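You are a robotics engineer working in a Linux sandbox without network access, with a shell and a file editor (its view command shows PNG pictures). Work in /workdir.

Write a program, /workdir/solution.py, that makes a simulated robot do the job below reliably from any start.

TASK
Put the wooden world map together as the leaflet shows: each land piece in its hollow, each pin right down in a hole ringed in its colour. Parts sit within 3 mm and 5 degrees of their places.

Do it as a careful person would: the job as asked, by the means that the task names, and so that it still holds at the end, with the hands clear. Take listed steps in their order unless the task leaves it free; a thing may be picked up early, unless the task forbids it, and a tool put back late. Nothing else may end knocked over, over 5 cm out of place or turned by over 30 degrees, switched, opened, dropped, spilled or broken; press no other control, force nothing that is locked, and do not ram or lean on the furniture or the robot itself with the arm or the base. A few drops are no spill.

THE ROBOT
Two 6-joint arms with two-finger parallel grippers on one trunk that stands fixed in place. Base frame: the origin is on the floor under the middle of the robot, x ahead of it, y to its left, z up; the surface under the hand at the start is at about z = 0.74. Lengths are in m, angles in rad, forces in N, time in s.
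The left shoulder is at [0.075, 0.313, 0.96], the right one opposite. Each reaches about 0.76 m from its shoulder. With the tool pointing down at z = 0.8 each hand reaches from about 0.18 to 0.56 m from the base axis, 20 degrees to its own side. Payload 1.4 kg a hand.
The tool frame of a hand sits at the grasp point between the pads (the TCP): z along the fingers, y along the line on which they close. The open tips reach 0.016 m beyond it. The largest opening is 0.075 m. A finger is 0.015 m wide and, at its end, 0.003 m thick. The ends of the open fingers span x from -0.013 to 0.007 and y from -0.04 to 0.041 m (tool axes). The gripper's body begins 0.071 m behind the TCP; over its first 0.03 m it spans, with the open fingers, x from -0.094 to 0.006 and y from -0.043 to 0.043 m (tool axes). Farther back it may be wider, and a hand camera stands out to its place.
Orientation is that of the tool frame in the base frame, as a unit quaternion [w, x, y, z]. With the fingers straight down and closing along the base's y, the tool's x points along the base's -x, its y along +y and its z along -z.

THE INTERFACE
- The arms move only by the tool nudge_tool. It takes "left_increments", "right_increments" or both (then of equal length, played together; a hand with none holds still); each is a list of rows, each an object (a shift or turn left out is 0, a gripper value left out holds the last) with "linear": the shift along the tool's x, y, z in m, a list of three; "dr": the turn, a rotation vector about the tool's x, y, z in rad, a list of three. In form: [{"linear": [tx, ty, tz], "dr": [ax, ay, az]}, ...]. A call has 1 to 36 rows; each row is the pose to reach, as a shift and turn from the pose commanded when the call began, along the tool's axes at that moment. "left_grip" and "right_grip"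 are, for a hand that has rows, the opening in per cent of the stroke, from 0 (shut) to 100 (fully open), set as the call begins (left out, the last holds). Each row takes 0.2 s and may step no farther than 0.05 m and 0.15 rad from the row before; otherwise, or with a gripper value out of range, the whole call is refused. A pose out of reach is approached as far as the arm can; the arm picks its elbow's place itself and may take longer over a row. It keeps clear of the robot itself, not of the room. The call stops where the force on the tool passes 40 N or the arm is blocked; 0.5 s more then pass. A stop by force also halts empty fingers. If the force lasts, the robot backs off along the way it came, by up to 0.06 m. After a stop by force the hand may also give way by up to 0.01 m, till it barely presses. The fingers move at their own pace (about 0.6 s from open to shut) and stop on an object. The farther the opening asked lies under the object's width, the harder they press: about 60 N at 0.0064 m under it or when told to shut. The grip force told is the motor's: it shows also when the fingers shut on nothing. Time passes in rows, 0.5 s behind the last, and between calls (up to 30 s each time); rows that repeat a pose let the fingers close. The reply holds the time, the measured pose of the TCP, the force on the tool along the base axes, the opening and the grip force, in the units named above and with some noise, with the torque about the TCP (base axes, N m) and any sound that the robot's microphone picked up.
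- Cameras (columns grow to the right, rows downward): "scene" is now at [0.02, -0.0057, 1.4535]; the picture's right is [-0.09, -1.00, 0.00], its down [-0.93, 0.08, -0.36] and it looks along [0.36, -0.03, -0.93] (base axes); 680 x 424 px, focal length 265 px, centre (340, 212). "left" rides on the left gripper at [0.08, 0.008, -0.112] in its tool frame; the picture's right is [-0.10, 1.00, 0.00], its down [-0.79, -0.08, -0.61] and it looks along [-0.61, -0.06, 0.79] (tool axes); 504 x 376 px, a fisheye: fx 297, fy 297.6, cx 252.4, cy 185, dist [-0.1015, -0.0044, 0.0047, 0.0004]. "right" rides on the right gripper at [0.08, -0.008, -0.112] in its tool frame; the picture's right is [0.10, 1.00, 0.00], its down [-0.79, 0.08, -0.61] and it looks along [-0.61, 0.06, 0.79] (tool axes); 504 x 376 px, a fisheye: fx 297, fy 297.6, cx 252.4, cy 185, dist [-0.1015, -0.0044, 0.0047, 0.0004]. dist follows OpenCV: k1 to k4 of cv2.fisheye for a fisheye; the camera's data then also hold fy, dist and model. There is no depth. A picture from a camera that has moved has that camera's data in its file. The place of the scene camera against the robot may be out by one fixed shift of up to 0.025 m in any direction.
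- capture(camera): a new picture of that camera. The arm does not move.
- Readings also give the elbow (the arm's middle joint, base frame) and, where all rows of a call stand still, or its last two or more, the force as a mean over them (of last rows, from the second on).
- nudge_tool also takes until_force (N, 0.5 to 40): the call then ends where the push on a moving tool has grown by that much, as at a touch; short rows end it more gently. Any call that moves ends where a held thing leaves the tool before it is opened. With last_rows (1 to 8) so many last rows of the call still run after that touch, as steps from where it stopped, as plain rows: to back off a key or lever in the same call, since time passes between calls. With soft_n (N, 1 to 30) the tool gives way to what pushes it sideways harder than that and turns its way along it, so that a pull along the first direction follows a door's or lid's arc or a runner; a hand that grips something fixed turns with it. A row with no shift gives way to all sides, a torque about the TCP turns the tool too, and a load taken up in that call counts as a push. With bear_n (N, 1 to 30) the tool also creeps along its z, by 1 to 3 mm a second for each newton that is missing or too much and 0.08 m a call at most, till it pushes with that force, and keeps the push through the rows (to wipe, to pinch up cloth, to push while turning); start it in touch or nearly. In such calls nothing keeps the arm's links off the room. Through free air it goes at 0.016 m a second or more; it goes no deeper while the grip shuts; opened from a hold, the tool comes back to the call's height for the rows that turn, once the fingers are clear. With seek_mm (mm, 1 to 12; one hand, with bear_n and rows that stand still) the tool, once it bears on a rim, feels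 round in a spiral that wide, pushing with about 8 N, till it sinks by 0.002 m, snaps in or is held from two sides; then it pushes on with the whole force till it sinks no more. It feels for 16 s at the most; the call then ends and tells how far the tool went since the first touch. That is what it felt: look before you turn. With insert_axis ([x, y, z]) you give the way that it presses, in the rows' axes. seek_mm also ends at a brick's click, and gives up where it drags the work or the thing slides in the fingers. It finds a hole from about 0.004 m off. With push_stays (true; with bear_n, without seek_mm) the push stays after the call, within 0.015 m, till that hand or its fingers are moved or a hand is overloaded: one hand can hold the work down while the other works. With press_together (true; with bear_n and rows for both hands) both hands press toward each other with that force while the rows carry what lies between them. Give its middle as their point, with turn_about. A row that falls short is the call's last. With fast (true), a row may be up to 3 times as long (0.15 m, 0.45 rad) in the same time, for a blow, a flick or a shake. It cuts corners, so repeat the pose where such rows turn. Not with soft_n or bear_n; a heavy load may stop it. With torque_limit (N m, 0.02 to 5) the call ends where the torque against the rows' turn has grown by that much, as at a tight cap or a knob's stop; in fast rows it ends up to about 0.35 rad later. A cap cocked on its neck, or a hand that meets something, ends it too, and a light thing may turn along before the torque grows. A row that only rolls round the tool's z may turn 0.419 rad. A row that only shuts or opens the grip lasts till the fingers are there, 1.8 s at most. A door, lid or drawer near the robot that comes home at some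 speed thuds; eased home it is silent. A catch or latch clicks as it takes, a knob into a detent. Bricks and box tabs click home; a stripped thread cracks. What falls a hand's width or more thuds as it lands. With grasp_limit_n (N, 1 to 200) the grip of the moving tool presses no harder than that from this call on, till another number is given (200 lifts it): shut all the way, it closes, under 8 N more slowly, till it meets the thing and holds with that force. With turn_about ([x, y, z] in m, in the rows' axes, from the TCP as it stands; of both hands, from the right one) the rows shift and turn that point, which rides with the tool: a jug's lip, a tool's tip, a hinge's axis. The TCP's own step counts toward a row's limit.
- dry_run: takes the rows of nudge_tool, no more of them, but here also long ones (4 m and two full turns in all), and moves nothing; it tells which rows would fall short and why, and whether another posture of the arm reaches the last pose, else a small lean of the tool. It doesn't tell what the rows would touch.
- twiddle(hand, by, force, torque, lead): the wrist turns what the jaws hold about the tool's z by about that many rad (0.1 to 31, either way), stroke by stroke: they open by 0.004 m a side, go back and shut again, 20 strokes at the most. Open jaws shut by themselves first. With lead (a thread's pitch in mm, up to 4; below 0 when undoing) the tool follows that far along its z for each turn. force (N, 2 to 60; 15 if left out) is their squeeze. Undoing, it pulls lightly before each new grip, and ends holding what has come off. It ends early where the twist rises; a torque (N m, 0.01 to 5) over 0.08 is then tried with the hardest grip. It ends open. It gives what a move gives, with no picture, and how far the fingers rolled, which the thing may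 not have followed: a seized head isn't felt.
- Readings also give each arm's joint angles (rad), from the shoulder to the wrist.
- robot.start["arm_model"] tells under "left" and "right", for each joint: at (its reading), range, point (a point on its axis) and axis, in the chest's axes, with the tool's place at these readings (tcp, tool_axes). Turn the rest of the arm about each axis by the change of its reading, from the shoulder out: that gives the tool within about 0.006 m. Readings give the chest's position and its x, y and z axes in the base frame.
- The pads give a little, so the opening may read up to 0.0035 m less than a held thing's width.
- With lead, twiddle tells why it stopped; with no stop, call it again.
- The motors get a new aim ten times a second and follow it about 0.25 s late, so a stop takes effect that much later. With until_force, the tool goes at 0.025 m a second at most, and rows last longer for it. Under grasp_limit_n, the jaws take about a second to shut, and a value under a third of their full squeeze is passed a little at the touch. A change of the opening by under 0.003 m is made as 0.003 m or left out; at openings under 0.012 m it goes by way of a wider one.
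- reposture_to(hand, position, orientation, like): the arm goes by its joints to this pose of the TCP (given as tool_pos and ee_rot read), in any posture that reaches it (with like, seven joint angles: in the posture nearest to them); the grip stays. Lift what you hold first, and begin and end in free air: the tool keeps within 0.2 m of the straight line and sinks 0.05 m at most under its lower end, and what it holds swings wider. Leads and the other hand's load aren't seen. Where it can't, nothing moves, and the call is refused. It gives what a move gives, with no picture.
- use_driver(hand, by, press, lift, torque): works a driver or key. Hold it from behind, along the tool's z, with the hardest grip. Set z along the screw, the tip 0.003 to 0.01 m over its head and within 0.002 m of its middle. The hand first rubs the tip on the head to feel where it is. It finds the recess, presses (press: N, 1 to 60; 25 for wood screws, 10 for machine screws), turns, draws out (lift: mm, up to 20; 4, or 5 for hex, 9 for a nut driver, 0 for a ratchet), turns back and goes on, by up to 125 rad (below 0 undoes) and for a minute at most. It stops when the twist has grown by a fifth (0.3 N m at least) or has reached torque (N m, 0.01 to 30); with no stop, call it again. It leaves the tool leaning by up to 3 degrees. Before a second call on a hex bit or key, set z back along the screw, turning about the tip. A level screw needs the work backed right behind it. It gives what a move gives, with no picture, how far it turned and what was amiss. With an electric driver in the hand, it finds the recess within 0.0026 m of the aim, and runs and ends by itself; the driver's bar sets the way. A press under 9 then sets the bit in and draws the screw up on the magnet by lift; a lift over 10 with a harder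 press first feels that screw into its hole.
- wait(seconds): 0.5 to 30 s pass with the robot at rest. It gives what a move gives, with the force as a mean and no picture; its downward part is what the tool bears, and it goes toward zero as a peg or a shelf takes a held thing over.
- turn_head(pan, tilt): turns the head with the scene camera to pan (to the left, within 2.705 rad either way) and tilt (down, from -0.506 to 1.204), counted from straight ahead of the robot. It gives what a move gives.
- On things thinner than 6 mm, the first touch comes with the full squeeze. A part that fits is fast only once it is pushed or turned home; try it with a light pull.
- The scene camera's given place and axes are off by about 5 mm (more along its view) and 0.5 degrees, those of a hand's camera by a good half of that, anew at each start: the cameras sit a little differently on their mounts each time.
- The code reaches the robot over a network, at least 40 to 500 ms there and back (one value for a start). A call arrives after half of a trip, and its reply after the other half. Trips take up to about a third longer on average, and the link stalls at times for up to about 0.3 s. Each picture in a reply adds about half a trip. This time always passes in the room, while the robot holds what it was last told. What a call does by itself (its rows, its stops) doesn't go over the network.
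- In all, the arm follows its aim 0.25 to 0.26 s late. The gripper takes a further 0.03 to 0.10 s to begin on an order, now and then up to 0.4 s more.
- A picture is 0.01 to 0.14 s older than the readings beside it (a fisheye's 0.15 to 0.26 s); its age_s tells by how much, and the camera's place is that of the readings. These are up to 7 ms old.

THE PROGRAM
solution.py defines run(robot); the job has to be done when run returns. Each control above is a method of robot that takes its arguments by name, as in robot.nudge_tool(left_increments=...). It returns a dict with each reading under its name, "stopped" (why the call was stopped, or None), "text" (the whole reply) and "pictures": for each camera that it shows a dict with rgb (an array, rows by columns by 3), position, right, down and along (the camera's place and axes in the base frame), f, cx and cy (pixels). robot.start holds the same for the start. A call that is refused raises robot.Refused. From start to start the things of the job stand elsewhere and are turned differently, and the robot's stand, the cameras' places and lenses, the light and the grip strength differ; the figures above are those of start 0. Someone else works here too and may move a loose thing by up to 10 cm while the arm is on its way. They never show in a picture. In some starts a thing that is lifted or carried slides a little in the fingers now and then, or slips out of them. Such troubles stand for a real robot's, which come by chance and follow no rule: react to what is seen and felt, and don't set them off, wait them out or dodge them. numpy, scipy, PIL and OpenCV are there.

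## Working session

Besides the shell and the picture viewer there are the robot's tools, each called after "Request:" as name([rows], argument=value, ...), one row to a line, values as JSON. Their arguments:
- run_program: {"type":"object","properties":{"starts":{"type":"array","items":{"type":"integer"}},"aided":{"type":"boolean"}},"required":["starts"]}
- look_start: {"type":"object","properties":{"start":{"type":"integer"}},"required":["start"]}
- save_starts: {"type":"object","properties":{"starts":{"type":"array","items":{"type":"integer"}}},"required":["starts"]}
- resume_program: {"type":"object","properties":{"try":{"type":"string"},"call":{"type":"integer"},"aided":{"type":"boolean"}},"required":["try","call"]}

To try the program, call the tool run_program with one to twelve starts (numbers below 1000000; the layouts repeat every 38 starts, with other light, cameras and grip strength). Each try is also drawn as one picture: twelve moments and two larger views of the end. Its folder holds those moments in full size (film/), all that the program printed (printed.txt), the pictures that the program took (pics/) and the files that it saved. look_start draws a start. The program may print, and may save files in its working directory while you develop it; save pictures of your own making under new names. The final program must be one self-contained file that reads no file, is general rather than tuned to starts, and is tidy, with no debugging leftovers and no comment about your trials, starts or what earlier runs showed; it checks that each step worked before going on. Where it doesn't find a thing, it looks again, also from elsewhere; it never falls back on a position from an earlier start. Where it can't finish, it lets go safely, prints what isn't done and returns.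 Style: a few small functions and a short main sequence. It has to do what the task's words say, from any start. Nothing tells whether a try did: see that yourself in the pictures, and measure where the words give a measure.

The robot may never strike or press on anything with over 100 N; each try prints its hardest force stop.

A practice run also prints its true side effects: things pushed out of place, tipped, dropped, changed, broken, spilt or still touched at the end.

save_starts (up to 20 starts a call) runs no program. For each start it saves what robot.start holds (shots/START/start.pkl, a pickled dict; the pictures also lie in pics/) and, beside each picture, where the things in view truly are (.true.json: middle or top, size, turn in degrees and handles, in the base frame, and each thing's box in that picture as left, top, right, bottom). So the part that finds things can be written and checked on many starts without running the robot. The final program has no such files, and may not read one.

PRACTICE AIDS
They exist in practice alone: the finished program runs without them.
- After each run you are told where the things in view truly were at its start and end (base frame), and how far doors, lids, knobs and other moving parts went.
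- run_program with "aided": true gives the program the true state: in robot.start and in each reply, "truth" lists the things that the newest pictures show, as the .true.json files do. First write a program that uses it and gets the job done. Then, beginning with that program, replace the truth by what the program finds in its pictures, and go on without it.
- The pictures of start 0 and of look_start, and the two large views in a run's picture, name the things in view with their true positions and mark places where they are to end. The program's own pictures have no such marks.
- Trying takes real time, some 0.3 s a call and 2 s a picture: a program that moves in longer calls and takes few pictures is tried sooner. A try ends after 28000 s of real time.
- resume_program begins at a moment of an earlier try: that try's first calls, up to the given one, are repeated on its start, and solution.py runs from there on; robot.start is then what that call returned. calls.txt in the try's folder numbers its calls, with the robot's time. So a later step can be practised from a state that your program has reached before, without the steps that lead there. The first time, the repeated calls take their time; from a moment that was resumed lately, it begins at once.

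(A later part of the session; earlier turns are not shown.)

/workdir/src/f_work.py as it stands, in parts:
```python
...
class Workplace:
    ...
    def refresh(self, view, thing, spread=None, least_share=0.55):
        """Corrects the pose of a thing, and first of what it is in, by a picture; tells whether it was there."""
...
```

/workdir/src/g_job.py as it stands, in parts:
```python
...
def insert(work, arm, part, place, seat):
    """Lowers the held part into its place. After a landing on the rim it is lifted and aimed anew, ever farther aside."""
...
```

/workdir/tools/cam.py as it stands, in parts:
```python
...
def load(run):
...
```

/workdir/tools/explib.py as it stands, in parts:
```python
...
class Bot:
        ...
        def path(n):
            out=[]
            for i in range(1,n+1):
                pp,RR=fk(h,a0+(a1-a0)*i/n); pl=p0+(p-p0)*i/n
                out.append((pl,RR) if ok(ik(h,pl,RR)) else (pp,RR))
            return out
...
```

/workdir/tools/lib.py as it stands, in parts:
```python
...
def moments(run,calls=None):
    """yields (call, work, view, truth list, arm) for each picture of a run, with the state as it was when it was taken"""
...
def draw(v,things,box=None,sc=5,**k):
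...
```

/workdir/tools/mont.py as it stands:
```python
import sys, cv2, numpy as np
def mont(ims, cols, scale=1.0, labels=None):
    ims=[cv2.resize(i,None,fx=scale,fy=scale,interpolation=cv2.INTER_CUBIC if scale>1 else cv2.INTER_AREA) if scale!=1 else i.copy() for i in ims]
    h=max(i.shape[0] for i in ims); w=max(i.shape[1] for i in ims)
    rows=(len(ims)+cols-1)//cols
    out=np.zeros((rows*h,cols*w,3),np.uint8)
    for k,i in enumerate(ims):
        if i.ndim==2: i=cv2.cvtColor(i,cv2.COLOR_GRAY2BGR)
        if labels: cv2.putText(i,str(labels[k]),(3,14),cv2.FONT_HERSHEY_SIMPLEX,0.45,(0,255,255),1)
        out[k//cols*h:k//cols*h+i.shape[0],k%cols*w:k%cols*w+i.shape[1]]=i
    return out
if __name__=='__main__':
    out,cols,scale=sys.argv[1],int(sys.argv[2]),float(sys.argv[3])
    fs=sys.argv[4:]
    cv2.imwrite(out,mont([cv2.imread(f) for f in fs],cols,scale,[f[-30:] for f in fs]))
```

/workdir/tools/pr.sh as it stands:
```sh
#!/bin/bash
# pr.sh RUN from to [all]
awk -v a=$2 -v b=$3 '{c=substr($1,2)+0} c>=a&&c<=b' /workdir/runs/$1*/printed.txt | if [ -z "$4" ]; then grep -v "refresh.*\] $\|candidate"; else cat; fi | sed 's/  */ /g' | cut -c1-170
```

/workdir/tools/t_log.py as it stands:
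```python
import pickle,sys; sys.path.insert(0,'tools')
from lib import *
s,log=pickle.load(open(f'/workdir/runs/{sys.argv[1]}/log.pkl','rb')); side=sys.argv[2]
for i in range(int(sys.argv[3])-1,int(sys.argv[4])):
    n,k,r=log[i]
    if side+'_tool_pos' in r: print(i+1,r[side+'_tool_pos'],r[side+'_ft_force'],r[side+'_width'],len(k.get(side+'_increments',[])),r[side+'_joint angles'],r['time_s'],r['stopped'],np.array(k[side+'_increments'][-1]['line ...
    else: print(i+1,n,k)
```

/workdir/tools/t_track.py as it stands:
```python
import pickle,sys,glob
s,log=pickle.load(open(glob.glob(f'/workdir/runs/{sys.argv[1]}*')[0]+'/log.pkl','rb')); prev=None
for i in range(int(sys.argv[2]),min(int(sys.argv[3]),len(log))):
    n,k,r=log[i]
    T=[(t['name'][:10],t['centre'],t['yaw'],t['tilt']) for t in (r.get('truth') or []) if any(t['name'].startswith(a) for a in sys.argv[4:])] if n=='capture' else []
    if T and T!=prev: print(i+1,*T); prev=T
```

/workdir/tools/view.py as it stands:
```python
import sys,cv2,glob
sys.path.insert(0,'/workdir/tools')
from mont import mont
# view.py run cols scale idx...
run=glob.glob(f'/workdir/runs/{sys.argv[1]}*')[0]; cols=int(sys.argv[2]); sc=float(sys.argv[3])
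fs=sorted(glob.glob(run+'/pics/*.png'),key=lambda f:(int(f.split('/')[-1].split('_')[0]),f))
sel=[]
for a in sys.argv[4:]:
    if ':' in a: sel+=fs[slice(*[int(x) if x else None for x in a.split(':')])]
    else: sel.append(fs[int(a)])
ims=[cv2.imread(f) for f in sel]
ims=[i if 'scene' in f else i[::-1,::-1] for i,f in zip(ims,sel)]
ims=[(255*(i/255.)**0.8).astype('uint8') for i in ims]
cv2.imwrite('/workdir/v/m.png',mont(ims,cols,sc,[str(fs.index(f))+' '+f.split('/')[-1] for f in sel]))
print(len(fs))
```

Request:
run_program(starts=[321,322,331,323,340,318], aided=true)

```text
start 321: the program ran to its end; ended at 1193 s after 532 calls; force stops 0; side effects: none; picture: runs/029_start321/film.png
truly, at the start (base frame, m): map board middle [0.325, -0.067, 0.749], turned -89.0 degrees; north america piece middle [0.23, 0.274, 0.756], turned -91.0 degrees; south america piece middle [0.405, 0.411, 0.747], turned -38.0 degrees; greenland piece middle [0.336, 0.238, 0.747], turned -49.0 degrees; africa piece middle [0.351, -0.38, 0.756], turned -85.0 degrees; europe piece middle [0.294, -0.529, 0.747], turned -134.0 degrees; asia piece middle [0.187, -0.447, 0.756], turned -97.0 degrees; australia piece middle [0.51, -0.387, 0.747], turned -80.0 degrees; blue map pin middle [0.409, 0.301, 0.746], turned -38.0 degrees; green map pin middle [0.487, 0.277, 0.761], turned -96.0 degrees; red map pin middle [0.484, 0.241, 0.761], turned -96.0 degrees; yellow map pin middle [0.437, 0.202, 0.746], turned 96.0 degrees; blue map pin middle [0.527, 0.309, 0.761], turned -96.0 degrees; green map pin middle [0.523, 0.273, 0.761], turned -96.0 degrees; red map pin middle [0.519, 0.238, 0.761], turned -96.0 degrees; yellow map pin middle [0.516, 0.202, 0.761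], turned -96.0 degrees
truly, at the end (base frame, m): map board middle [0.325, -0.067, 0.749], turned -89.0 degrees; north america piece middle [0.361, 0.073, 0.77], turned -89.0 degrees; south america piece middle [0.273, 0.007, 0.761], turned -89.0 degrees; greenland piece middle [0.407, -0.005, 0.761], turned -89.0 degrees; africa piece middle [0.307, -0.081, 0.77], turned -89.0 degrees; europe piece middle [0.384, -0.088, 0.761], turned -89.0 degrees; asia piece middle [0.368, -0.185, 0.77], turned -89.0 degrees; australia piece middle [0.273, -0.219, 0.761], turned -89.0 degrees; blue map pin middle [0.357, 0.042, 0.771], turned -50.0 degrees; green map pin middle [0.353, -0.188, 0.771], turned -148.0 degrees; red map pin middle [0.386, -0.103, 0.771], turned -39.0 degrees; yellow map pin middle [0.282, -0.092, 0.771], turned 165.0 degrees; blue map pin middle [0.273, -0.219, 0.771], turned -169.0 degrees; green map pin middle [0.286, 0.008, 0.771], turned -149.0 degrees; red map pin middle [0.358, 0.074, 0.771], turned -143.0 degrees; yellow map pin middle [0.347, -0.15, 0.771], turned -140.0 degrees
                                                                                                                                                                                                                                                                                                                                                                                                                                                                                                                                                                                                                                                                                                                                                                                                                                                                                                                                                                                                                                                                                                                                                                                                                                                                                                                       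                                                                                                                                                                                                                                                                                                                                                                                                                                                                                                                                                                                                                                                                                                                                                                                                                                                                                                                                                                                                                                                                                                                                                                                                                                
real 1949 s, cpu 44 s, setbacks 1 undone []

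start 322: the program ran to its end; ended at 1434 s after 592 calls; force stops 0; side effects: none; picture: runs/029_start322/film.png
truly, at the start (base frame, m): map board middle [0.323, -0.134, 0.749], turned 84.0 degrees; north america piece middle [0.235, 0.252, 0.756], turned -84.0 degrees; south america piece middle [0.364, 0.336, 0.747], turned -24.0 degrees; greenland piece middle [0.336, 0.155, 0.747], turned -59.0 degrees; africa piece middle [0.346, -0.429, 0.756], turned -95.0 degrees; europe piece middle [0.397, -0.536, 0.747], turned -99.0 degrees; asia piece middle [0.172, -0.521, 0.756], turned -93.0 degrees; australia piece middle [0.542, -0.438, 0.747], turned -15.0 degrees; blue map pin middle [0.48, 0.26, 0.761], turned -94.0 degrees; green map pin middle [0.478, 0.224, 0.761], turned -94.0 degrees; red map pin middle [0.475, 0.188, 0.761], turned -94.0 degrees; yellow map pin middle [0.473, 0.152, 0.761], turned -94.0 degrees; blue map pin middle [0.516, 0.258, 0.761], turned -94.0 degrees; green map pin middle [0.514, 0.222, 0.761], turned -94.0 degrees; red map pin middle [0.511, 0.186, 0.761], turned -94.0 degrees; yellow map pin middle [0.508, 0.15, 0.761], turned -94.0 degrees
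truly, at the end (base frame, m): map board middle [0.323, -0.134, 0.749], turned 84.0 degrees; north america piece middle [0.269, -0.267, 0.77], turned 84.0 degrees; south america piece middle [0.365, -0.214, 0.761], turned 84.0 degrees; greenland piece middle [0.234, -0.186, 0.761], turned 84.0 degrees; africa piece middle [0.342, -0.123, 0.77], turned 84.0 degrees; europe piece middle [0.268, -0.107, 0.761], turned 84.0 degrees; asia piece middle [0.295, -0.011, 0.77], turned 84.0 degrees; australia piece middle [0.394, 0.01, 0.761], turned 84.0 degrees; blue map pin middle [0.277, -0.238, 0.771], turned -156.0 degrees; green map pin middle [0.353, -0.212, 0.771], turned -135.0 degrees; red map pin middle [0.272, -0.269, 0.771], turned -146.0 degrees; yellow map pin middle [0.368, -0.115, 0.771], turned -16.0 degrees; blue map pin middle [0.393, 0.011, 0.771], turned -126.0 degrees; green map pin middle [0.31, -0.009, 0.771], turned -146.0 degrees; red map pin middle [0.268, -0.093, 0.771], turned -167.0 degrees; yellow map pin middle [0.311, -0.049, 0.773], turned 175.0 degrees
                                                                                                                                                                                                                                                                                                                                                                                                                                                                                                                                                                                                                                                                                                                                                                                                                                                                                                                                                                                                                                                                                                                                                                                                                                                                                                                                                    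                                                                                                                                                                                                                                                                                                                                                                                                                                                                                                                                                                                                                                                                                                                                                                                                                                                                                                                                                                                                                                                                                                                                                                                                   
real 2666 s, cpu 34 s, setbacks 1 undone []

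start 331: the program ran to its end; ended at 2257 s after 1000 calls; force stops 0; side effects: none; picture: runs/029_start331/film.png
truly, at the start (base frame, m): map board middle [0.363, -0.16, 0.749], turned -84.0 degrees; north america piece middle [0.239, 0.196, 0.756], turned -81.0 degrees; south america piece middle [0.267, 0.332, 0.747], turned 103.0 degrees; greenland piece middle [0.378, 0.19, 0.747], turned -77.0 degrees; africa piece middle [0.437, -0.468, 0.756], turned -114.0 degrees; europe piece middle [0.517, -0.667, 0.747], turned 43.0 degrees; asia piece middle [0.29, -0.522, 0.756], turned -90.0 degrees; australia piece middle [0.55, -0.43, 0.747], turned -72.0 degrees; blue map pin middle [0.462, 0.252, 0.761], turned -85.0 degrees; green map pin middle [0.465, 0.216, 0.761], turned -85.0 degrees; red map pin middle [0.468, 0.18, 0.761], turned -85.0 degrees; yellow map pin middle [0.525, 0.059, 0.746], turned -42.0 degrees; blue map pin middle [0.498, 0.255, 0.761], turned -85.0 degrees; green map pin middle [0.501, 0.219, 0.761], turned -85.0 degrees; red map pin middle [0.504, 0.183, 0.761], turned -85.0 degrees; yellow map pin middle [0.614, 0.183, 0.746], turned 173.0 degrees
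truly, at the end (base frame, m): map board middle [0.363, -0.16, 0.749], turned -84.0 degrees; north america piece middle [0.388, -0.018, 0.77], turned -84.0 degrees; south america piece middle [0.394, 0.395, 0.747], turned -84.0 degrees; greenland piece middle [0.439, -0.091, 0.761], turned -84.0 degrees; africa piece middle [0.345, -0.174, 0.77], turned -84.0 degrees; europe piece middle [0.422, -0.176, 0.761], turned -85.0 degrees; asia piece middle [0.416, -0.275, 0.77], turned -84.0 degrees; australia piece middle [0.322, -0.315, 0.761], turned -84.0 degrees; blue map pin middle [0.605, -0.053, 0.746], turned -26.0 degrees; green map pin middle [0.407, 0.397, 0.757], turned -180.0 degrees; yellow map pin middle [0.392, -0.241, 0.771], turned 59.0 degrees; blue map pin middle [0.323, -0.315, 0.771], turned 180.0 degrees; green map pin middle [0.401, -0.279, 0.771], turned -134.0 degrees; red map pin middle [0.495, 0.189, 0.761], turned 91.0 degrees; yellow map pin middle [0.321, -0.187, 0.771], turned -5.0 degrees; notebook middle [0.726, 0.491, 0.746], turned -75.0 degrees
                                                                                                                                                                                                                                                                                                                                                                                                                                                                                                                                                                                                                                                                                                                                                                                                                                                                                                                                                                                                                                                                                                                                                                                                                                                                                                                                                       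                                                                                                                                                                                                                                                                                                                                                                                                                                                                                                                                                                                                                                                                                                                                                                                                                                                                                                                                                                                                                                                                              
real 3366 s, cpu 88 s, setbacks 7 undone ['South America', 'the green pin of South America', 'the red pin of North America', 'the blue pin of North America']

start 323: the program ran to its end; ended at 1103 s after 488 calls; force stops 0; side effects: none; picture: runs/029_start323/film.png
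truly, at the start (base frame, m): map board middle [0.316, -0.112, 0.749], turned -93.0 degrees; north america piece middle [0.265, 0.241, 0.756], turned -86.0 degrees; south america piece middle [0.42, 0.315, 0.747], turned -109.0 degrees; greenland piece middle [0.51, 0.084, 0.747], turned 15.0 degrees; africa piece middle [0.378, -0.428, 0.756], turned -97.0 degrees; europe piece middle [0.369, -0.579, 0.747], turned 131.0 degrees; asia piece middle [0.242, -0.466, 0.756], turned -97.0 degrees; australia piece middle [0.499, -0.436, 0.747], turned -24.0 degrees; blue map pin middle [0.564, 0.258, 0.761], turned -91.0 degrees; green map pin middle [0.563, 0.222, 0.761], turned -91.0 degrees; red map pin middle [0.563, 0.186, 0.761], turned -91.0 degrees; yellow map pin middle [0.563, 0.15, 0.761], turned -91.0 degrees; blue map pin middle [0.6, 0.257, 0.761], turned -91.0 degrees; green map pin middle [0.599, 0.221, 0.761], turned -91.0 degrees; red map pin middle [0.599, 0.185, 0.761], turned -91.0 degrees; yellow map pin middle [0.599, 0.149, 0.761], turned -91.0 degrees
truly, at the end (base frame, m): map board middle [0.316, -0.112, 0.749], turned -93.0 degrees; north america piece middle [0.364, 0.024, 0.77], turned -94.0 degrees; south america piece middle [0.271, -0.034, 0.761], turned -93.0 degrees; greenland piece middle [0.403, -0.057, 0.761], turned -94.0 degrees; africa piece middle [0.297, -0.123, 0.77], turned -93.0 degrees; europe piece middle [0.373, -0.138, 0.761], turned -93.0 degrees; asia piece middle [0.351, -0.233, 0.77], turned -93.0 degrees; australia piece middle [0.252, -0.259, 0.761], turned -93.0 degrees; blue map pin middle [0.357, -0.005, 0.771], turned -24.0 degrees; green map pin middle [0.284, -0.035, 0.771], turned -43.0 degrees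; red map pin middle [0.36, 0.026, 0.771], turned -13.0 degrees; yellow map pin middle [0.271, -0.133, 0.771], turned -134.0 degrees; blue map pin middle [0.253, -0.259, 0.771], turned -154.0 degrees; green map pin middle [0.336, -0.236, 0.771], turned -143.0 degrees; red map pin middle [0.373, -0.152, 0.771], turned -135.0 degrees; yellow map pin middle [0.332, -0.196, 0.771], turned -134.0 degrees
                                                                                                                                                                                                                                                                                                                                                                                                                                                                                                                                                                                                                                                                                                                                                                                                                                                                                                                                                                                                                                                                                                                                                                                                                                                                                                                                                                                                                                                                                                                                                                                                                                                                                                                                                                                                                                                                                                                                                                                                                                                                             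                                                                                                                                                                                                                                                                                                                                                                                                                                                                          
real 1822 s, cpu 29 s, setbacks 0 undone []

start 340: the program ran to its end; ended at 1752 s after 730 calls; force stops 0; side effects: none; picture: runs/029_start340/film.png
truly, at the start (base frame, m): map board middle [0.415, 0.018, 0.749], turned -94.0 degrees; north america piece middle [0.294, 0.384, 0.756], turned -83.0 degrees; south america piece middle [0.286, 0.544, 0.747], turned -94.0 degrees; greenland piece middle [0.416, 0.333, 0.747], turned -1.0 degrees; africa piece middle [0.447, -0.294, 0.756], turned -71.0 degrees; europe piece middle [0.577, -0.337, 0.747], turned -97.0 degrees; asia piece middle [0.308, -0.369, 0.756], turned -94.0 degrees; australia piece middle [0.747, -0.194, 0.747], turned 63.0 degrees; blue map pin middle [0.487, 0.42, 0.761], turned -88.0 degrees; green map pin middle [0.489, 0.384, 0.761], turned -88.0 degrees; red map pin middle [0.49, 0.348, 0.761], turned -88.0 degrees; yellow map pin middle [0.491, 0.312, 0.761], turned -88.0 degrees; blue map pin middle [0.523, 0.421, 0.761], turned -88.0 degrees; green map pin middle [0.525, 0.385, 0.761], turned -88.0 degrees; red map pin middle [0.526, 0.349, 0.761], turned -88.0 degrees; yellow map pin middle [0.527, 0.313, 0.761], turned -88.0 degrees
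truly, at the end (base frame, m): map board middle [0.416, 0.018, 0.749], turned -94.0 degrees; north america piece middle [0.464, 0.154, 0.77], turned -94.0 degrees; south america piece middle [0.37, 0.097, 0.761], turned -94.0 degrees; greenland piece middle [0.503, 0.071, 0.761], turned -94.0 degrees; africa piece middle [0.397, 0.007, 0.77], turned -94.0 degrees; europe piece middle [0.404, 0.42, 0.747], turned -94.0 degrees; asia piece middle [0.448, -0.103, 0.77], turned -94.0 degrees; australia piece middle [0.35, -0.129, 0.761], turned -94.0 degrees; red map pin middle [0.405, 0.406, 0.757], turned -23.0 degrees; blue map pin middle [0.457, 0.124, 0.771], turned -174.0 degrees; green map pin middle [0.383, 0.096, 0.771], turned -134.0 degrees; red map pin middle [0.523, 0.348, 0.761], turned -89.0 degrees; yellow map pin middle [0.371, -0.003, 0.771], turned 166.0 degrees; pin holder middle [0.504, 0.366, 0.749], turned -89.0 degrees; map leaflet middle [0.706, 0.124, 0.873], turned -81.0 degrees; notebook middle [0.744, 0.659, 0.746], turned -76.0 degrees
                                                                                                                                                                                                                                                                                                                                                                                                                                                                                                                                                                                                                                                                                                                                                                                                                                                                                                                                                                                                                                                                                                                                                                                                                                                                                                                                                                      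                                                                                                                                                                                                                                                                                                                                                                                                                                                                                                                                                                                                                                                                                                                                                                                                                                                                                                                                                                                                                                                                                                                
real 2460 s, cpu 77 s, setbacks 8 undone ['Europe', 'the red pin of North America', 'the red pin of Europe']

start 318: the program ran to its end; ended at 1219 s after 531 calls; force stops 0; side effects: none; picture: runs/029_start318/film.png
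truly, at the start (base frame, m): map board middle [0.379, -0.163, 0.749], turned -89.0 degrees; north america piece middle [0.217, 0.201, 0.756], turned -99.0 degrees; south america piece middle [0.381, 0.247, 0.747], turned 103.0 degrees; greenland piece middle [0.364, 0.148, 0.747], turned -70.0 degrees; africa piece middle [0.395, -0.488, 0.756], turned -80.0 degrees; europe piece middle [0.424, -0.617, 0.747], turned -43.0 degrees; asia piece middle [0.266, -0.534, 0.756], turned -84.0 degrees; australia piece middle [0.504, -0.47, 0.747], turned -57.0 degrees; blue map pin middle [0.539, 0.205, 0.761], turned -65.0 degrees; green map pin middle [0.554, 0.172, 0.761], turned -65.0 degrees; red map pin middle [0.569, 0.139, 0.761], turned -65.0 degrees; yellow map pin middle [0.584, 0.107, 0.761], turned -65.0 degrees; blue map pin middle [0.572, 0.22, 0.761], turned -65.0 degrees; green map pin middle [0.587, 0.187, 0.761], turned -65.0 degrees; red map pin middle [0.602, 0.154, 0.761], turned -65.0 degrees; yellow map pin middle [0.617, 0.122, 0.761], turned -65.0 degrees
truly, at the end (base frame, m): map board middle [0.379, -0.163, 0.749], turned -89.0 degrees; north america piece middle [0.416, -0.024, 0.77], turned -89.0 degrees; south america piece middle [0.327, -0.088, 0.761], turned -89.0 degrees; greenland piece middle [0.462, -0.102, 0.761], turned -90.0 degrees; africa piece middle [0.361, -0.176, 0.77], turned -89.0 degrees; europe piece middle [0.438, -0.185, 0.761], turned -90.0 degrees; asia piece middle [0.422, -0.281, 0.77], turned -89.0 degrees; australia piece middle [0.325, -0.314, 0.761], turned -89.0 degrees; blue map pin middle [0.326, -0.315, 0.771], turned -122.0 degrees; green map pin middle [0.407, -0.285, 0.771], turned -109.0 degrees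; red map pin middle [0.439, -0.199, 0.771], turned -102.0 degrees; yellow map pin middle [0.401, -0.246, 0.771], turned -109.0 degrees; blue map pin middle [0.412, -0.054, 0.771], turned -105.0 degrees; green map pin middle [0.34, -0.088, 0.771], turned -102.0 degrees; red map pin middle [0.413, -0.022, 0.771], turned -74.0 degrees; yellow map pin middle [0.336, -0.187, 0.771], turned -113.0 degrees
                                                                                                                                                                                                                                                                                                                                                                                                                                                                                                                                                                                                                                                                                                                                                                                                                                                                                                                                                                                                                                                                                                                                                                                                                                                                                                                                                                                                                                                                                                                                                                                                                                                                                                                                                                                                                                                                                                                                                                                                                                                                            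                                                                                                                                                                                                                                                                                                                                                                                                                                                                           
real 2113 s, cpu 34 s, setbacks 2 undone []
```

```bash
cd /workdir; python tools/rep.py 029 | cut -c1-140
```

```text
== 029_start318 real 2113 s, cpu 34 s, setbacks 2 undone []
   [51 p23 t141] SETBACK the Greenland is no longer where it was
   [65 p25 t186] SETBACK the fingers of the right hand don't get down
   [317 p112 t717] SHORT out of reach, approached as far as the arm can: row 14
   [322 p113 t725] RESYNC [ 8.12 -0.36  0.32  1.9  33.96 -0.08]
   inserts 002396424303030340333 surveys 2
   pieces 1.1/0/1 0.5/0/0 1.0/0/0 0.7/0/0 0.8/0/1 0.8/0/0 0.7/0/0
   pins 0/t0 0/t0 0/t0 0/t0 0/t0 0/t5 0/t0 0/t0
== 029_start321 real 1949 s, cpu 44 s, setbacks 1 undone []
   [65 p30 t177] SETBACK the Greenland is no longer where it was
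   [228 p89 t506] SHORT out of reach, approached as far as the arm can: row 16
   [228 p89 t506] RESYNC [ -2.88   2.3   -2.04 -38.36  35.27 178.5 ]
   inserts 023343633332333233 surveys 4
   pieces 0.5/0/0 0.5/0/0 1.3/0/0 1.6/0/0 0.4/0/0 1.0/0/0 0.7/0/0
   pins 0/t0 0/t0 0/t0 0/t0 0/t0 0/t0 0/t1 0/t1
== 029_start322 real 2666 s, cpu 34 s, setbacks 1 undone []
   [144 p52 t363] SETBACK the Australia is no longer where it was
   inserts 20220222460343300f34 surveys 2
   pieces 0.9/0/0 0.6/0/0 1.4/0/0 0.6/0/0 1.4/0/0 1.2/0/0 0.4/0/0
   pins 0/t0 0/t0 0/t0 0/t0 0/t1 0/t0 2/t5 0/t0
== 029_start323 real 1822 s, cpu 29 s, setbacks 0 undone []
   inserts 22934223030333333 surveys 2
   pieces 1.1/0/1 1.7/0/0 1.4/0/1 0.3/0/0 0.7/0/0 1.2/0/0 1.0/0/0
   pins 0/t0 0/t0 0/t0 0/t0 0/t0 0/t0 0/t0 0/t0
== 029_start331 real 3366 s, cpu 88 s, setbacks 7 undone ['South America', '
   [163 p66 t421] SETBACK the South America is no longer where it was
   [206] STOPPED stopped in row 7 (left hand): the held thing left the tool; the commanded pose is now the measured one
   [206 p79 t507] SETBACK the left arm stopped: stopped in row 7 (left hand): the held thing left the tool; the commanded pose is now the me
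   [266 p98 t616] SETBACK the fingers of the right hand don't get down
   [267 p98 t618] SHORT out of reach, approached as far as the arm can: row 1
   [268 p98 t622] RESYNC [ 26.53 -15.43 -29.22  58.57 -23.16  32.84]
   [269 p98 t624] RESYNC [ 17.5  -12.38 -20.69  84.6   38.03  42.26]
   [389 p139 t845] SHORT out of reach, approached as far as the arm can: row 6
   [394 p140 t852] RESYNC [  4.74  -2.68  -1.41   6.73  23.56 -13.99]
   [445 p155 t958] SHORT out of reach, approached as far as the arm can: row 15
   [451 p156 t970] RESYNC [ 3.36  0.77  6.55  0.22 25.75  1.7 ]
   [529 p175 t1130] SHORT out of reach, approached as far as the arm can: row 14
   [535 p176 t1141] RESYNC [ 4.99 -0.19  6.91 -5.02 30.23 -1.39]
   [672 p216 t1419] RESYNC [-12.02  -0.59  -2.79   1.88 -34.56   2.56]
   [673] STOPPED stopped in row 3 (left hand): the held thing left the tool; the commanded pose is now the measured one
   [673 p216 t1420] SETBACK the left arm stopped: stopped in row 3 (left hand): the held thing left the tool; the commanded pose is now the 
   [691 p220 t1466] SETBACK the fingers missed the red pin
   [796 p247 t1712] SETBACK the green pin doesn't sit right
   [850 p263 t1823] SETBACK the hole in South America is not to be seen
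   inserts 203023023523023002300f300060222 surveys 13
   pieces 0.6/0/0 493.5/-14/0 0.7/0/0 1.1/0/0 1.3/0/1 1.1/0/0 0.8/0/0
   pins 4/t0 - - 0/t1 0/t0 0/t0 0/t0 0/t0
== 029_start340 real 2460 s, cpu 77 s, setbacks 8 undone ['Europe', 'the red
   [94 p42 t210] RESYNC [ -2.79   5.6  -28.72 -45.88 -20.43   0.29]
   [95 p42 t212] RESYNC [  2.39  -6.83 -22.08   8.5    5.26   1.65]
   [96 p42 t216] RESYNC [ -7.77   1.88   4.59   6.59 -54.95 -10.46]
   [392 p141 t836] SETBACK the hole in Europe is not to be seen
   [706 p254 t1702] SETBACK no way to take the Europe to its place
   [710 p255 t1710] SETBACK no way to take the Europe to its place
   [714 p256 t1719] SETBACK no way to take the Europe to its place
   [718 p257 t1727] SETBACK no way to take the Europe to its place
   [722 p258 t1736] SETBACK no way to take the Europe to its place
   [726 p259 t1744] SETBACK no way to take the Europe to its place
   [730 p260 t1752] SETBACK no way to take the Europe to its place
   inserts 725022234343239 surveys 9
   pieces 1.2/0/0 0.7/0/0 1.4/0/0 0.9/0/0 433.7/-14/0 1.1/0/0 0.7/0/0
   pins 0/t0 - 0/t1 0/t1 6/t1 0/t0 0/t1 0/t0
```

```bash
cd /workdir && bash tools/pr.sh 029_start340 366 396; echo; bash tools/pr.sh 029_start331 765 852 | grep -v "refresh.*pin" | head -50
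```

```text
 [372 p134 t794] CHECK yellow pin [-0.2 0.22 0.23] app 0.3 top 0.2 ang 47 T[0.371, -0.003] [0.756, 0.786] t0
 [372 p134 t794] BRING red pin hole in Europe cpu 31
 [372 p134 t794] plan red pin left to hole in Europe [ 0.46 -0.03] cost 0.42 hold 0 lean 0.01 leeway 0.0
 [377 p135 t810] at [-0.64 -0.12 -4.15 4.93 -8.09 -3.92] [-0.6 0.3 -0.2]
 [380 p136 t812] at [ 0.73 -0.01 0.46 4.92 -4.06 -3.87] [-1.3 -0.6 0.7]
 [381 p136 t814] width 12.0 10.6
 [387 p139 t824] INSERT red pin [ 1.98 0.51 21.25] [ -1.54 -12.1 -1.76] [ 0.6 -0.2 0. ] T[0.475, -0.021] [0.777, 0.807] t1
 [389 p140 t829] INSERT red pin [-0.24 0.17 8.81] [-4.18 -1.6 3.59] [-1.9 -0.6 2.9] T[0.473, -0.021] [0.765, 0.795] t1
 [390 p140 t834] PUSHED [ -4.53 -16.23 42.24 -31.86 8.55 6.23] [-6.3, 2.9, -0.8] 24
 [392 p141 t836] refresh Europe 0.33 [ 0.17 -0.58 -0.56 -1.71 -0.05 1.15] UNSEEN
 [392 p141 t836] SETBACK the hole in Europe is not to be seen

 [767 p238 t1650] survey [('board', [0.357, -0.159]), ('leafl', [0.611, -0.103]), ('pin h', [0.511, 0.166]), ('Green', [0.432, -0.091]), ('South', [0.299, -0.09]), ('Nort
 [769 p239 t1659] streaks [16.41 2.96]
 [769 p239 t1659] plan green pin left to hole in pin holder [0.5 0.22] cost 3.54 hold 18 lean 0.70 leeway 0.0
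 [774 p240 t1669] felt 0.6
 [777 p241 t1673] at [-0.87 2.03 -1.33 -1.77 0.66 -1.76] [-0.8 1.3 1. ]
 [779 p241 t1676] at [-0.04 -0.4 -0.24 0.54 -1.14 -2.67] [-1.4 1.4 1.3]
 [780 p241 t1677] width 12.0 10.8
 [785 p243 t1689] INSERT green pin [ 1.85 0.35 18.08] [-3.14 0.34 4.93] [-1.4 0.9 -0.6] T[0.52, 0.223] [0.762, 0.792] t0
 [787 p244 t1693] INSERT green pin [-0.79 0.73 1.75] [ -0.5 17.45 -21.76] [1.5 0.3 4.3] T[0.516, 0.223] [0.746, 0.776] t1
 [796 p247 t1712] pins [None, None, None, None, None, None, None, None]
 [796 p247 t1712] SETBACK the green pin doesn't sit right
 [802 p248 t1731] CHECK South America [ 0.1 0.62 -1.05] app 0.6 top -0.4 ang 47 T[0.305, -0.089] [0.754, 0.768] t0
 [806 p249 t1740] survey [('board', [0.358, -0.159]), ('leafl', [0.614, -0.1]), ('pin h', [0.511, 0.176]), ('Green', [0.433, -0.091]), ('South', [0.3, -0.089]), ('North',
 [808 p250 t1749] pins [None, None, None, None, None, None, None, None]
 [808 p250 t1749] streaks [29.41 0. ]
 [808 p250 t1749] plan green pin left to hole in pin holder [0.51 0.23] cost 4.98 hold 18 lean 0.70 leeway 0.0
 [813 p251 t1760] felt -1.6
 [816 p252 t1764] at [-1.1 -0.68 -2.22 7.53 1.41 1.05] [-0.4 0.4 0.3]
 [819 p252 t1768] at [ 0.03 -0.25 0.6 2.2 0.79 -1.48] [-4.3 1.1 0.7]
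 [820 p252 t1769] width 12.0 10.9
 [825 p254 t1780] INSERT green pin [ 0.66 0.67 17.06] [ 3.06 6.97 -0.53] [-0.8 0.3 0.6] T[0.522, 0.232] [0.763, 0.793] t1
 [827 p255 t1784] INSERT green pin [-0.68 0.16 1.49] [ -1.16 29.86 -10.65] [-0.4 -1. 2.3] T[0.52, 0.233] [0.746, 0.777] t3
 [832 p256 t1795] CHECK green pin [ 0. 0.01 -0.87] app 0.7 top -0.6 ang 47 T[0.519, 0.234] [0.746, 0.776] t0
 [832 p256 t1795] plan green pin left to hole in South America [ 0.31 -0.09] cost 0.28 hold 0 lean 0.01 leeway 0.0
 [835 p257 t1800] at [-1.61 -0.7 -4.4 -1.09 -7.26 1.62] [-0.5 0.6 0.2]
 [838 p258 t1802] at [ 0.8 -0.19 -0.62 -0.56 -1.4 1.75] [-0.7 -0.1 0.3]
 [839 p258 t1804] width 12.0 11.0
 [845 p261 t1814] INSERT green pin [ 1.9 1.39 16.33] [-1.19 -0.7 2.75] [ 1.3 -0.9 0.6] T[0.319, -0.087] [0.772, 0.802] t0
 [847 p262 t1818] INSERT green pin [-0.31 0.28 7.69] [-1.5 -1.04 0.37] [ 0. -0.5 5. ] T[0.317, -0.088] [0.764, 0.794] t0
 [848 p262 t1822] PUSHED [-3.73 6.54 5.15 -6.26 3.15 3.57] [1.8, -3.7, 0.4] 19
 [850 p263 t1823] refresh South America 0.48 [-0.74 -2.71 -0.3 2.84 -0.93 9.93] UNSEEN
 [850 p263 t1823] SETBACK the hole in South America is not to be seen
```

```bash
cd /workdir && python tools/t_track.py 029_start340 386 393 europe "red" "map board"| cut -c1-230; python tools/t_track.py 029_start331 844 851 south "green m" "map board"| cut -c1-230; python tools/t_log.py 029_start340 left 388 392 | cut -c1-120;  python tools/t_log.py 029_start331 left 846 850 | cut -c1-120; cat > /tmp/t.py <<'E'
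import sys; sys.path.insert(0,'/workdir/tools')
from lib import *
from mont import mont
ims=[]
for run,calls,k in (('029_start340',(389,392),4),('029_start331',(847,850),1)):
  for c,w,v,T,a in moments(run,calls):
    w.refresh(v,w.board); p=w.pieces[k]
    ims.append(draw(v,[(p,p.pose)],90,2,foot=False)[::-1,::-1])
cv2.imwrite('v/m.png',mont(ims,4,1))
E
python /tmp/t.py
```

```text
387 ('map board', [0.415, 0.018, 0.749], -94.0, 0) ('europe pie', [0.472, -0.008, 0.761], -94.0, 0) ('red map pi', [0.475, -0.021, 0.792], -23.0, 1) ('red map pi', [0.524, 0.349, 0.761], -89.0, 0)
389 ('map board', [0.415, 0.018, 0.749], -94.0, 0) ('europe pie', [0.472, -0.008, 0.761], -94.0, 0) ('red map pi', [0.473, -0.021, 0.78], -23.0, 1) ('red map pi', [0.524, 0.349, 0.761], -89.0, 0)
392 ('map board', [0.415, 0.018, 0.749], -94.0, 0) ('europe pie', [0.473, -0.008, 0.767], -94.0, 1) ('red map pi', [0.474, -0.022, 0.777], -23.0, 1) ('red map pi', [0.524, 0.349, 0.761], -89.0, 0)
845 ('map board', [0.363, -0.16, 0.749], -84.0, 0) ('south amer', [0.305, -0.089, 0.761], -84.0, 0) ('green map ', [0.319, -0.087, 0.787], -179.0, 0) ('green map ', [0.401, -0.279, 0.771], -134.0, 0)
847 ('map board', [0.363, -0.16, 0.749], -84.0, 0) ('south amer', [0.304, -0.089, 0.761], -84.0, 0) ('green map ', [0.317, -0.088, 0.779], -180.0, 0) ('green map ', [0.401, -0.279, 0.771], -134.0, 0)
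850 ('map board', [0.363, -0.16, 0.749], -84.0, 0) ('south amer', [0.305, -0.09, 0.765], -84.0, 0) ('green map ', [0.317, -0.089, 0.775], -180.0, 0) ('green map ', [0.401, -0.279, 0.771], -134.0, 0)
388 [0.4699, -0.0281, 0.7991] [-1.9, -0.6, 2.9] 0.0106 17 [0.585, 1.143, 0.0, 0.792, 1.192, 1.543, 1.775] 828.8 None [-5
389 capture {'camera': 'left'}
390 [0.4714, -0.028, 0.7932] [-6.3, 2.9, -0.8] 0.0106 24 [0.579, 1.164, 0.0, 0.778, 1.19, 1.534, 1.77] 834.5 None [  3.2
391 [0.4721, -0.0281, 0.7974] [-0.7, 1.4, -0.9] 0.0106 2 [0.578, 1.168, 0.0, 0.754, 1.211, 1.532, 1.766] 835.5 None [-0.
392 capture {'camera': 'left'}
846 [0.3062, -0.0933, 0.7984] [0.0, -0.5, 5.0] 0.011 15 [0.948, 1.04, 0.0, 0.99, 1.084, 1.531, 0.555] 1817.8 None [ 4.01
847 capture {'camera': 'left'}
848 [0.308, -0.0935, 0.795] [1.8, -3.7, 0.4] 0.011 19 [0.944, 1.044, 0.0, 0.995, 1.07, 1.527, 0.552] 1822.4 None [-2.72 
849 [0.3077, -0.0937, 0.7958] [-1.1, 0.8, 0.0] 0.011 2 [0.944, 1.045, 0.0, 0.991, 1.075, 1.529, 0.553] 1823.4 None [-1.6
850 capture {'camera': 'left'}
      refresh board 0.93 [-0.75 -0.42 -0.92 -1.52  4.51 -0.21] 
      refresh board 0.84 [-0.1   0.93  1.03  2.2  -3.79  2.68] 
      refresh board 0.99 [-0.33 -0.4  -1.92 -0.71  2.16 -2.08] 
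      refresh board 0.91 [-0.74  1.21  1.4   2.21 -4.63  1.08] 
```

View /workdir/v/m.png

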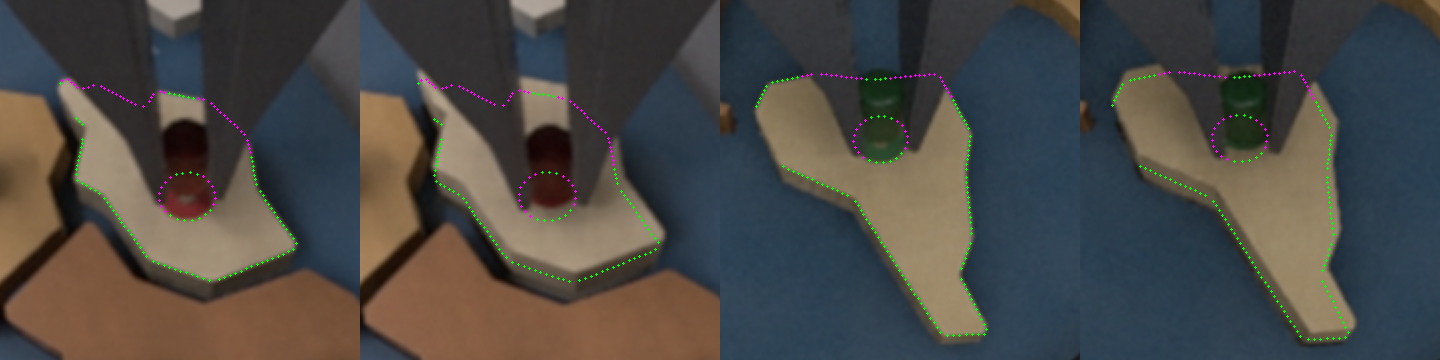

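```bash
cd /workdir && grep -l reposture tools/*.py src_v*/*.py; grep -n -B3 -A8 reposture tools/exp*.py | head -60; python - <<'E'
import pickle,re
s,log=pickle.load(open('/workdir/runs/029_start331/log.pkl','rb'))
for c in (389,267,848): print(c,[l for l in log[c-1][2]['text'].splitlines() if not re.match(r'(left|right|chest|head|time)',l)], list(log[c-1][2].keys())[-6:])
s,log=pickle.load(open('/workdir/runs/029_start321/log.pkl','rb'))
for c in (228,): print(c,[l for l in log[c-1][2]['text'].splitlines() if not re.match(r'(chest|head|time)',l)])
E
```

```text
389 [] ["right joints allow a turn about the tool's z of", 'chest position', 'chest axes', 'head pan, tilt', 'truth', 'pictures']
267 [] ["right joints allow a turn about the tool's z of", 'chest position', 'chest axes', 'head pan, tilt', 'truth', 'pictures']
848 [] ["left joints allow a turn about the tool's z of", 'chest position', 'chest axes', 'head pan, tilt', 'truth', 'pictures']
228 ['left_tool_pos: [0.0325, 0.5083, 0.9916]', 'left_ee_rot: [-0.028, 0.75, -0.66, -0.034]', 'left_ft_force: [0.7, 1.3, 0.4]', 'left_moment: [-0.01, 0.03, -0.02]', 'left_width: 0.075', 'left_grasp_force: 0.1', 'left_joint angles: [-1.7, -0.148, 0.0, 1.906, 1.297, 1.574, 0.0]', 'left_elbow: [0.062, 0.281, 1.2211]', 'right_tool_pos: [0.1985, -0.4384, 0.8293]', 'right_ee_rot: [-0.12, 0.62, 0.767, 0.112]', 'right_ft_force: [-0.3, 2.5, 0.0]', 'right_moment: [-0.01, -0.01, 0.03]', 'right_width: 0.0274', 'right_grasp_force: 0.0', 'right_joint angles: [-0.984, 0.349, 0.0, 2.175, 0.916, 1.429, 0.356]', 'right_elbow: [0.121, -0.392, 1.208]', "right hand out of reach, approached as far as the arm can: row 16 (row 16: the arm would meet the robot's body; short by 0.001 m and 0.052 rad)", "right joints allow a turn about the tool's z of: [1.222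, -2.618]"]
```

```bash
cd /workdir && python - <<'E'
import pickle,re,glob
for d in sorted(glob.glob('/workdir/runs/029*')):
    s,log=pickle.load(open(d+'/log.pkl','rb'))
    for c,e in enumerate(log):
        for l in e[2]['text'].splitlines():
            if not re.match(r'(left_|right_|chest|head|time|left joints|right joints)',l): print(d[-3:],c+1,l[:220].replace('hand out of reach, approached as far as the arm can',''))
E
bash tools/pr.sh 029_start340 88 100; python tools/t_log.py 029_start340 left 90 97 | cut -c1-150
```

```text
318 317 right : row 14 (row 14: the arm would meet the robot's body; short by 0.012 m and 0.035 rad)
321 228 right : row 16 (row 16: the arm would meet the robot's body; short by 0.001 m and 0.052 rad)
331 206 stopped in row 7 (left hand): the held thing left the tool; the commanded pose is now the measured one
331 267 right : row 1 (row 1: the arm can't take that pose from this posture; short by 0.0 m and 0.07 rad)
331 389 right : row 6 (row 6: the arm would meet the robot's body; short by 0.009 m and 0.035 rad)
331 445 right : row 15 (row 15: the arm would meet the robot's body; short by 0.005 m and 0.017 rad)
331 529 right : row 14 (row 14: the arm would meet the robot's body; short by 0.009 m and 0.035 rad)
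331 673 stopped in row 3 (left hand): the held thing left the tool; the commanded pose is now the measured one
 [89 p41 t200] INSERT Greenland [-1.67 1.03 5.49] [12.75 -7.68 10.89] [-0.3 -0.9 4.7] T[0.5, 0.071] [0.759, 0.774] t2
 [91 p42 t205] INSERT Greenland [0.82 0.55 0.49] [ 2.83 1.24 -14.85] [-1.1 1.2 2.8] T[0.503, 0.072] [0.754, 0.769] t2
 [94 p42 t210] RESYNC [ -2.79 5.6 -28.72 -45.88 -20.43 0.29]
 [95 p42 t212] RESYNC [ 2.39 -6.83 -22.08 8.5 5.26 1.65]
 [96 p42 t216] RESYNC [ -7.77 1.88 4.59 6.59 -54.95 -10.46]
 [98 p43 t217] CHECK Greenland [-0.28 -0.36 -0.35] app 0.6 top -0.1 ang 47 T[0.503, 0.071] [0.754, 0.768] t0
 [98 p43 t217] BRING South America hollow cpu 21
 [100 p44 t222] plan South America left to hollow [0.36 0.09] cost 0.43 hold 90 lean 0.01 leeway 0.0
90 [0.5025, 0.0722, 0.7759] [-1.1, 1.2, 2.8] 0.0315 17 [0.553, 1.295, 0.0, 0.583, 1.304, 1.571, -1.094] 204.6 None [-1.35  2.37 -0.08] []
91 capture {'camera': 'left'}
92 [0.5022, 0.073, 0.7765] [-2.6, 1.2, -0.8] 0.0315 2 [0.553, 1.295, 0.0, 0.581, 1.307, 1.571, -1.094] 205.9 None [ 0.48 -0.27 -7.99] []
93 [0.5022, 0.0724, 0.7774] [-2.3, 0.5, -0.4] 0.0444 4 [0.555, 1.295, 0.0, 0.576, 1.311, 1.571, -1.093] 207.5 None [-0.  0.  0.] []
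94 [0.4935, 0.0783, 0.8041] [3.4, -2.2, -0.2] 0.0444 12 [0.553, 1.312, 0.0, 0.443, 1.477, 1.571, -1.094] 210.5 None [  4.29  -8.26 -31.18] []
95 [0.5072, 0.071, 0.8099] [0.2, -0.4, -0.6] 0.0444 5 [0.552, 1.358, 0.0, 0.319, 1.494, 1.573, -1.096] 212.2 None [-1.54  1.99 -3.55] []
96 [0.4514, 0.0898, 0.8432] [1.2, -0.5, 0.6] 0.075 15 [0.489, 0.555, 0.0, 1.677, 0.499, 1.566, 0.014] 215.8 None [ 13.25 -48.82 -30.89] []
97 [0.4596, 0.0884, 0.8426] [-1.8, 0.9, 0.4] 0.075 2 [0.48, 0.546, 0.0, 1.709, 0.426, 1.557, 0.019] 216.8 None [-7.88  1.97  4.46] []
```

```bash
cd /workdir && grep -v '^ *$' runs/028_start246/printed.txt | cut -c1-260 | head -12; for r in "318 315 319" "331 387 390" "331 444 446" "331 527 530"; do set -- $r; python tools/t_log.py 029_start$1 right $2 $3 | cut -c1-150; echo; done; bash tools/pr.sh 029_start331 258 270; bash tools/pr.sh 029_start318 58 66
```

```text
DRY every row is in reach
[  2.72  10.85 -12.61   8.51  -4.45  -1.43] []
DRY every row is in reach
[ 1.05 -4.67 -1.58  2.45 -1.46  2.82] []
DRY every row is in reach
[ 1.04  6.76 -6.21  4.84 -0.4   2.33] []
real 20 s, cpu 1 s, setbacks 0 undone []
315 [0.3964, -0.2847, 0.8002] [0.0, 0.2, 3.4] 0.0105 20 [0.066, 0.201, 0.0, 2.695, -0.578, 1.616, 0.002] 713.0 None [38.63  1.3   0.38] []
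316 capture {'camera': 'right'}
317 [0.3922, -0.2848, 0.7882] [1.2, -1.0, 12.5] 0.0105 32 [0.066, 0.251, 0.0, 2.707, -0.627, 1.613, 0.002] 716.7 None [-26.86   0.62   7.2 ] ["row 14 
318 [0.3969, -0.2853, 0.7929] [-0.8, 0.5, 0.3] 0.0105 7 [0.066, 0.243, 0.0, 2.705, -0.637, 1.616, -0.002] 718.7 None [-106.43   -0.84   -9.64] []
319 capture {'camera': 'right'}

387 [0.3185, -0.3117, 0.7997] [-1.6, 0.4, 8.5] 0.0108 17 [0.103, -0.01, 0.0, 2.726, -0.073, 1.955, 0.634] 842.6 None [ 25.17 -10.28   5.65] []
388 capture {'camera': 'right'}
389 [0.3181, -0.3119, 0.7939] [-3.1, 1.3, 14.0] 0.0108 23 [0.105, 0.017, 0.0, 2.74, -0.119, 1.957, 0.625] 844.6 None [-15.6   10.02   5.91] ["row 6 (r
390 [0.3189, -0.3127, 0.7951] [-4.5, 0.8, 5.6] 0.0108 3 [0.105, 0.016, 0.0, 2.737, -0.117, 1.96, 0.621] 845.9 None [-31.12  14.48  -3.18] []

444 capture {'camera': 'right'}
445 [0.3889, -0.2801, 0.7864] [1.1, 0.2, 20.1] 0.0109 28 [0.052, 0.248, 0.0, 2.524, -0.232, 1.545, -0.033] 958.3 None [-24.4   -1.23   5.39] ["row 15 
446 [0.3959, -0.2801, 0.7915] [1.4, 0.2, 1.5] 0.0109 7 [0.049, 0.241, 0.0, 2.517, -0.246, 1.539, -0.037] 960.3 None [-112.32   -2.    -24.72] []

527 [0.3852, -0.2426, 0.7967] [0.1, 0.2, 3.8] 0.011 18 [0.154, 0.206, 0.0, 2.52, -0.199, 1.504, -0.091] 1125.7 None [31.62  1.27  5.33] []
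528 capture {'camera': 'right'}
529 [0.3788, -0.2424, 0.785] [-0.6, -0.7, 19.4] 0.011 27 [0.159, 0.243, 0.0, 2.531, -0.218, 1.508, -0.087] 1129.5 None [-21.78  -1.02   5.31] ["row 14
530 [0.386, -0.2411, 0.7901] [-1.2, -0.7, 0.7] 0.011 7 [0.161, 0.236, 0.0, 2.527, -0.237, 1.513, -0.082] 1131.5 None [-109.15   -4.91  -23.9 ] []

 [258 p96 t600] CHECK Australia [-0.38 -1.18 0.91] app 0.6 top 0.4 ang 47 T[0.322, -0.314] [0.754, 0.768] t0
 [258 p96 t600] BRING Europe hollow cpu 47
 [260 p97 t605] plan Europe right to hollow [ 0.42 -0.18] cost 2.68 hold 62 lean 0.41 leeway 0.0
 [266 p98 t616] at [-11.1 11.52 11.44 -54.72 -15.17 -30.8 ] [-0.3 3.1 5.8]
 [266 p98 t616] SETBACK the fingers of the right hand don't get down
 [267 p98 t618] SHORT out of reach, approached as far as the arm can: row 1
 [268 p98 t622] RESYNC [ 26.53 -15.43 -29.22 58.57 -23.16 32.84]
 [269 p98 t624] RESYNC [ 17.5 -12.38 -20.69 84.6 38.03 42.26]
 [65 p25 t186] at [ -5.14 -0.58 -6.12 3.43 -14.35 -0.38] [-0.2 -0.9 0.1]
 [65 p25 t186] SETBACK the fingers of the right hand don't get down
```

```bash
cd /workdir && python tools/t_log.py 029_start331 right 260 270 | cut -c1-150; python tools/t_log.py 029_start318 right 59 66 | cut -c1-150; bash tools/pr.sh 029_start318 50 66;  bash tools/pr.sh 029_start331 259 263 all; python tools/view.py 029_start331 2 1 97 98
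```

```text
260 capture {'camera': 'right'}
261 [0.5192, -0.6599, 0.8193] [-0.6, 0.7, 0.4] 0.066 22 [-0.492, 1.356, 0.0, 0.407, 1.229, 1.946, -1.873] 611.9 None [-41.7   -5.24  58.69] []
262 capture {'camera': 'right'}
263 [0.511, -0.6558, 0.7765] [-1.1, 1.6, 3.0] 0.066 4 [-0.485, 1.475, 0.0, 0.337, 1.25, 1.979, -1.873] 613.5 None [-28.49  17.94  53.62] []
264 [0.5099, -0.6571, 0.7759] [0.5, 0.8, 6.6] 0.0659 2 [-0.489, 1.475, 0.0, 0.339, 1.248, 1.979, -1.878] 614.5 None [-4.48  7.22 12.86] []
265 [0.5108, -0.6578, 0.7754] [0.3, 2.6, 8.1] 0.0659 2 [-0.489, 1.531, 0.0, 0.229, 1.304, 1.976, -1.88] 615.5 None [-0.43  3.74  3.17] []
266 [0.5109, -0.6588, 0.7758] [-0.3, 3.1, 5.8] 0.0659 2 [-0.492, 1.527, 0.0, 0.229, 1.3, 1.97, -1.885] 616.5 None [ 7.68 -6.91 -7.82] []
267 [0.5116, -0.6595, 0.7782] [-0.2, 1.4, 2.4] 0.0719 4 [-0.489, 1.525, 0.0, 0.23, 1.297, 1.983, -1.883] 618.0 None [ 0.  0. -0.] ["row 1 (row 1: the 
268 [0.4877, -0.6409, 0.8055] [2.0, -1.1, -0.2] 0.072 16 [-0.469, 1.223, 0.0, 0.744, 1.148, 2.023, -1.874] 621.9 None [  9.35  15.25 -57.87] []
269 [0.4907, -0.6445, 0.8175] [0.4, -0.7, -0.1] 0.072 7 [-0.485, 1.421, 0.0, 0.274, 1.463, 1.974, -1.881] 623.9 None [ 8.77 -1.5  -4.29] []
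270 [0.4633, -0.6188, 0.892] [0.7, -0.1, -0.5] 0.075 23 [-0.668, 0.92, 0.0, 0.834, 1.073, 1.58, 0.028] 629.1 None [  9.74  41.63 -77.34] []
59 [0.526, -0.1292, 0.9117] [-6.7, -2.4, -2.4] 0.055 36 [0.356, 0.864, 0.0, 0.853, 1.143, 1.555, -0.11] 177.2 None [445.52 441.48  42.13] []
60 [0.2973, 0.2108, 0.8266] [0.1, -0.5, 0.2] 0.055 16 [1.141, 1.272, 0.0, 0.421, 1.103, 1.545, -0.159] 181.1 None [ 70.38 408.17  62.05] []
61 capture {'camera': 'right'}
62 [0.3, 0.2096, 0.7897] [-2.0, -4.8, -0.1] 0.055 4 [1.136, 1.274, 0.0, 0.56, 0.97, 1.545, -0.159] 182.8 None [ 8.72 -3.44 29.84] []
63 [0.3039, 0.2143, 0.8015] [-0.1, -0.4, 0.3] 0.055 2 [1.134, 1.285, 0.0, 0.499, 0.998, 1.546, -0.161] 183.9 None [-2.84 -1.79 -2.73] []
64 [0.3015, 0.2093, 0.789] [0.8, 2.0, -0.4] 0.055 2 [1.133, 1.267, 0.0, 0.581, 0.953, 1.546, -0.161] 184.9 None [3.78 0.25 3.6 ] []
65 [0.3044, 0.2141, 0.8024] [-0.2, -0.9, 0.1] 0.055 2 [1.133, 1.269, 0.0, 0.525, 0.983, 1.546, -0.162] 185.9 None [-2.93 -0.75 -3.24] []
66 [0.304, 0.2136, 0.7991] [-0.3, -0.1, 1.4] 0.061 4 [1.133, 1.269, 0.0, 0.538, 0.974, 1.548, -0.162] 187.6 None [0. 0. 0.] []
 [51 p23 t141] refresh Greenland 0.00 [-0. 0. 0. -0. 0. 0.] UNSEEN
 [51 p23 t141] SETBACK the Greenland is no longer where it was
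 [57 p24 t163] plan Greenland right to hollow [ 0.46 -0.11] cost 1.57 hold 173 lean 0.30 leeway 0.0
 [65 p25 t186] at [ -5.14 -0.58 -6.12 3.43 -14.35 -0.38] [-0.2 -0.9 0.1]
 [65 p25 t186] SETBACK the fingers of the right hand don't get down
 [260 p97 t605] candidate Europe level 0.740 score 0.61 share 1.00 gap -0.7 [ 510.87 -669.19 739.43]
 [260 p97 t605] plan Europe right to hollow [ 0.42 -0.18] cost 2.68 hold 62 lean 0.41 leeway 0.0
 [262 p98 t612] refresh Europe 1.00 [ 1.22 -4.78 1.87 0.83 9.75 0.65] 
315
```

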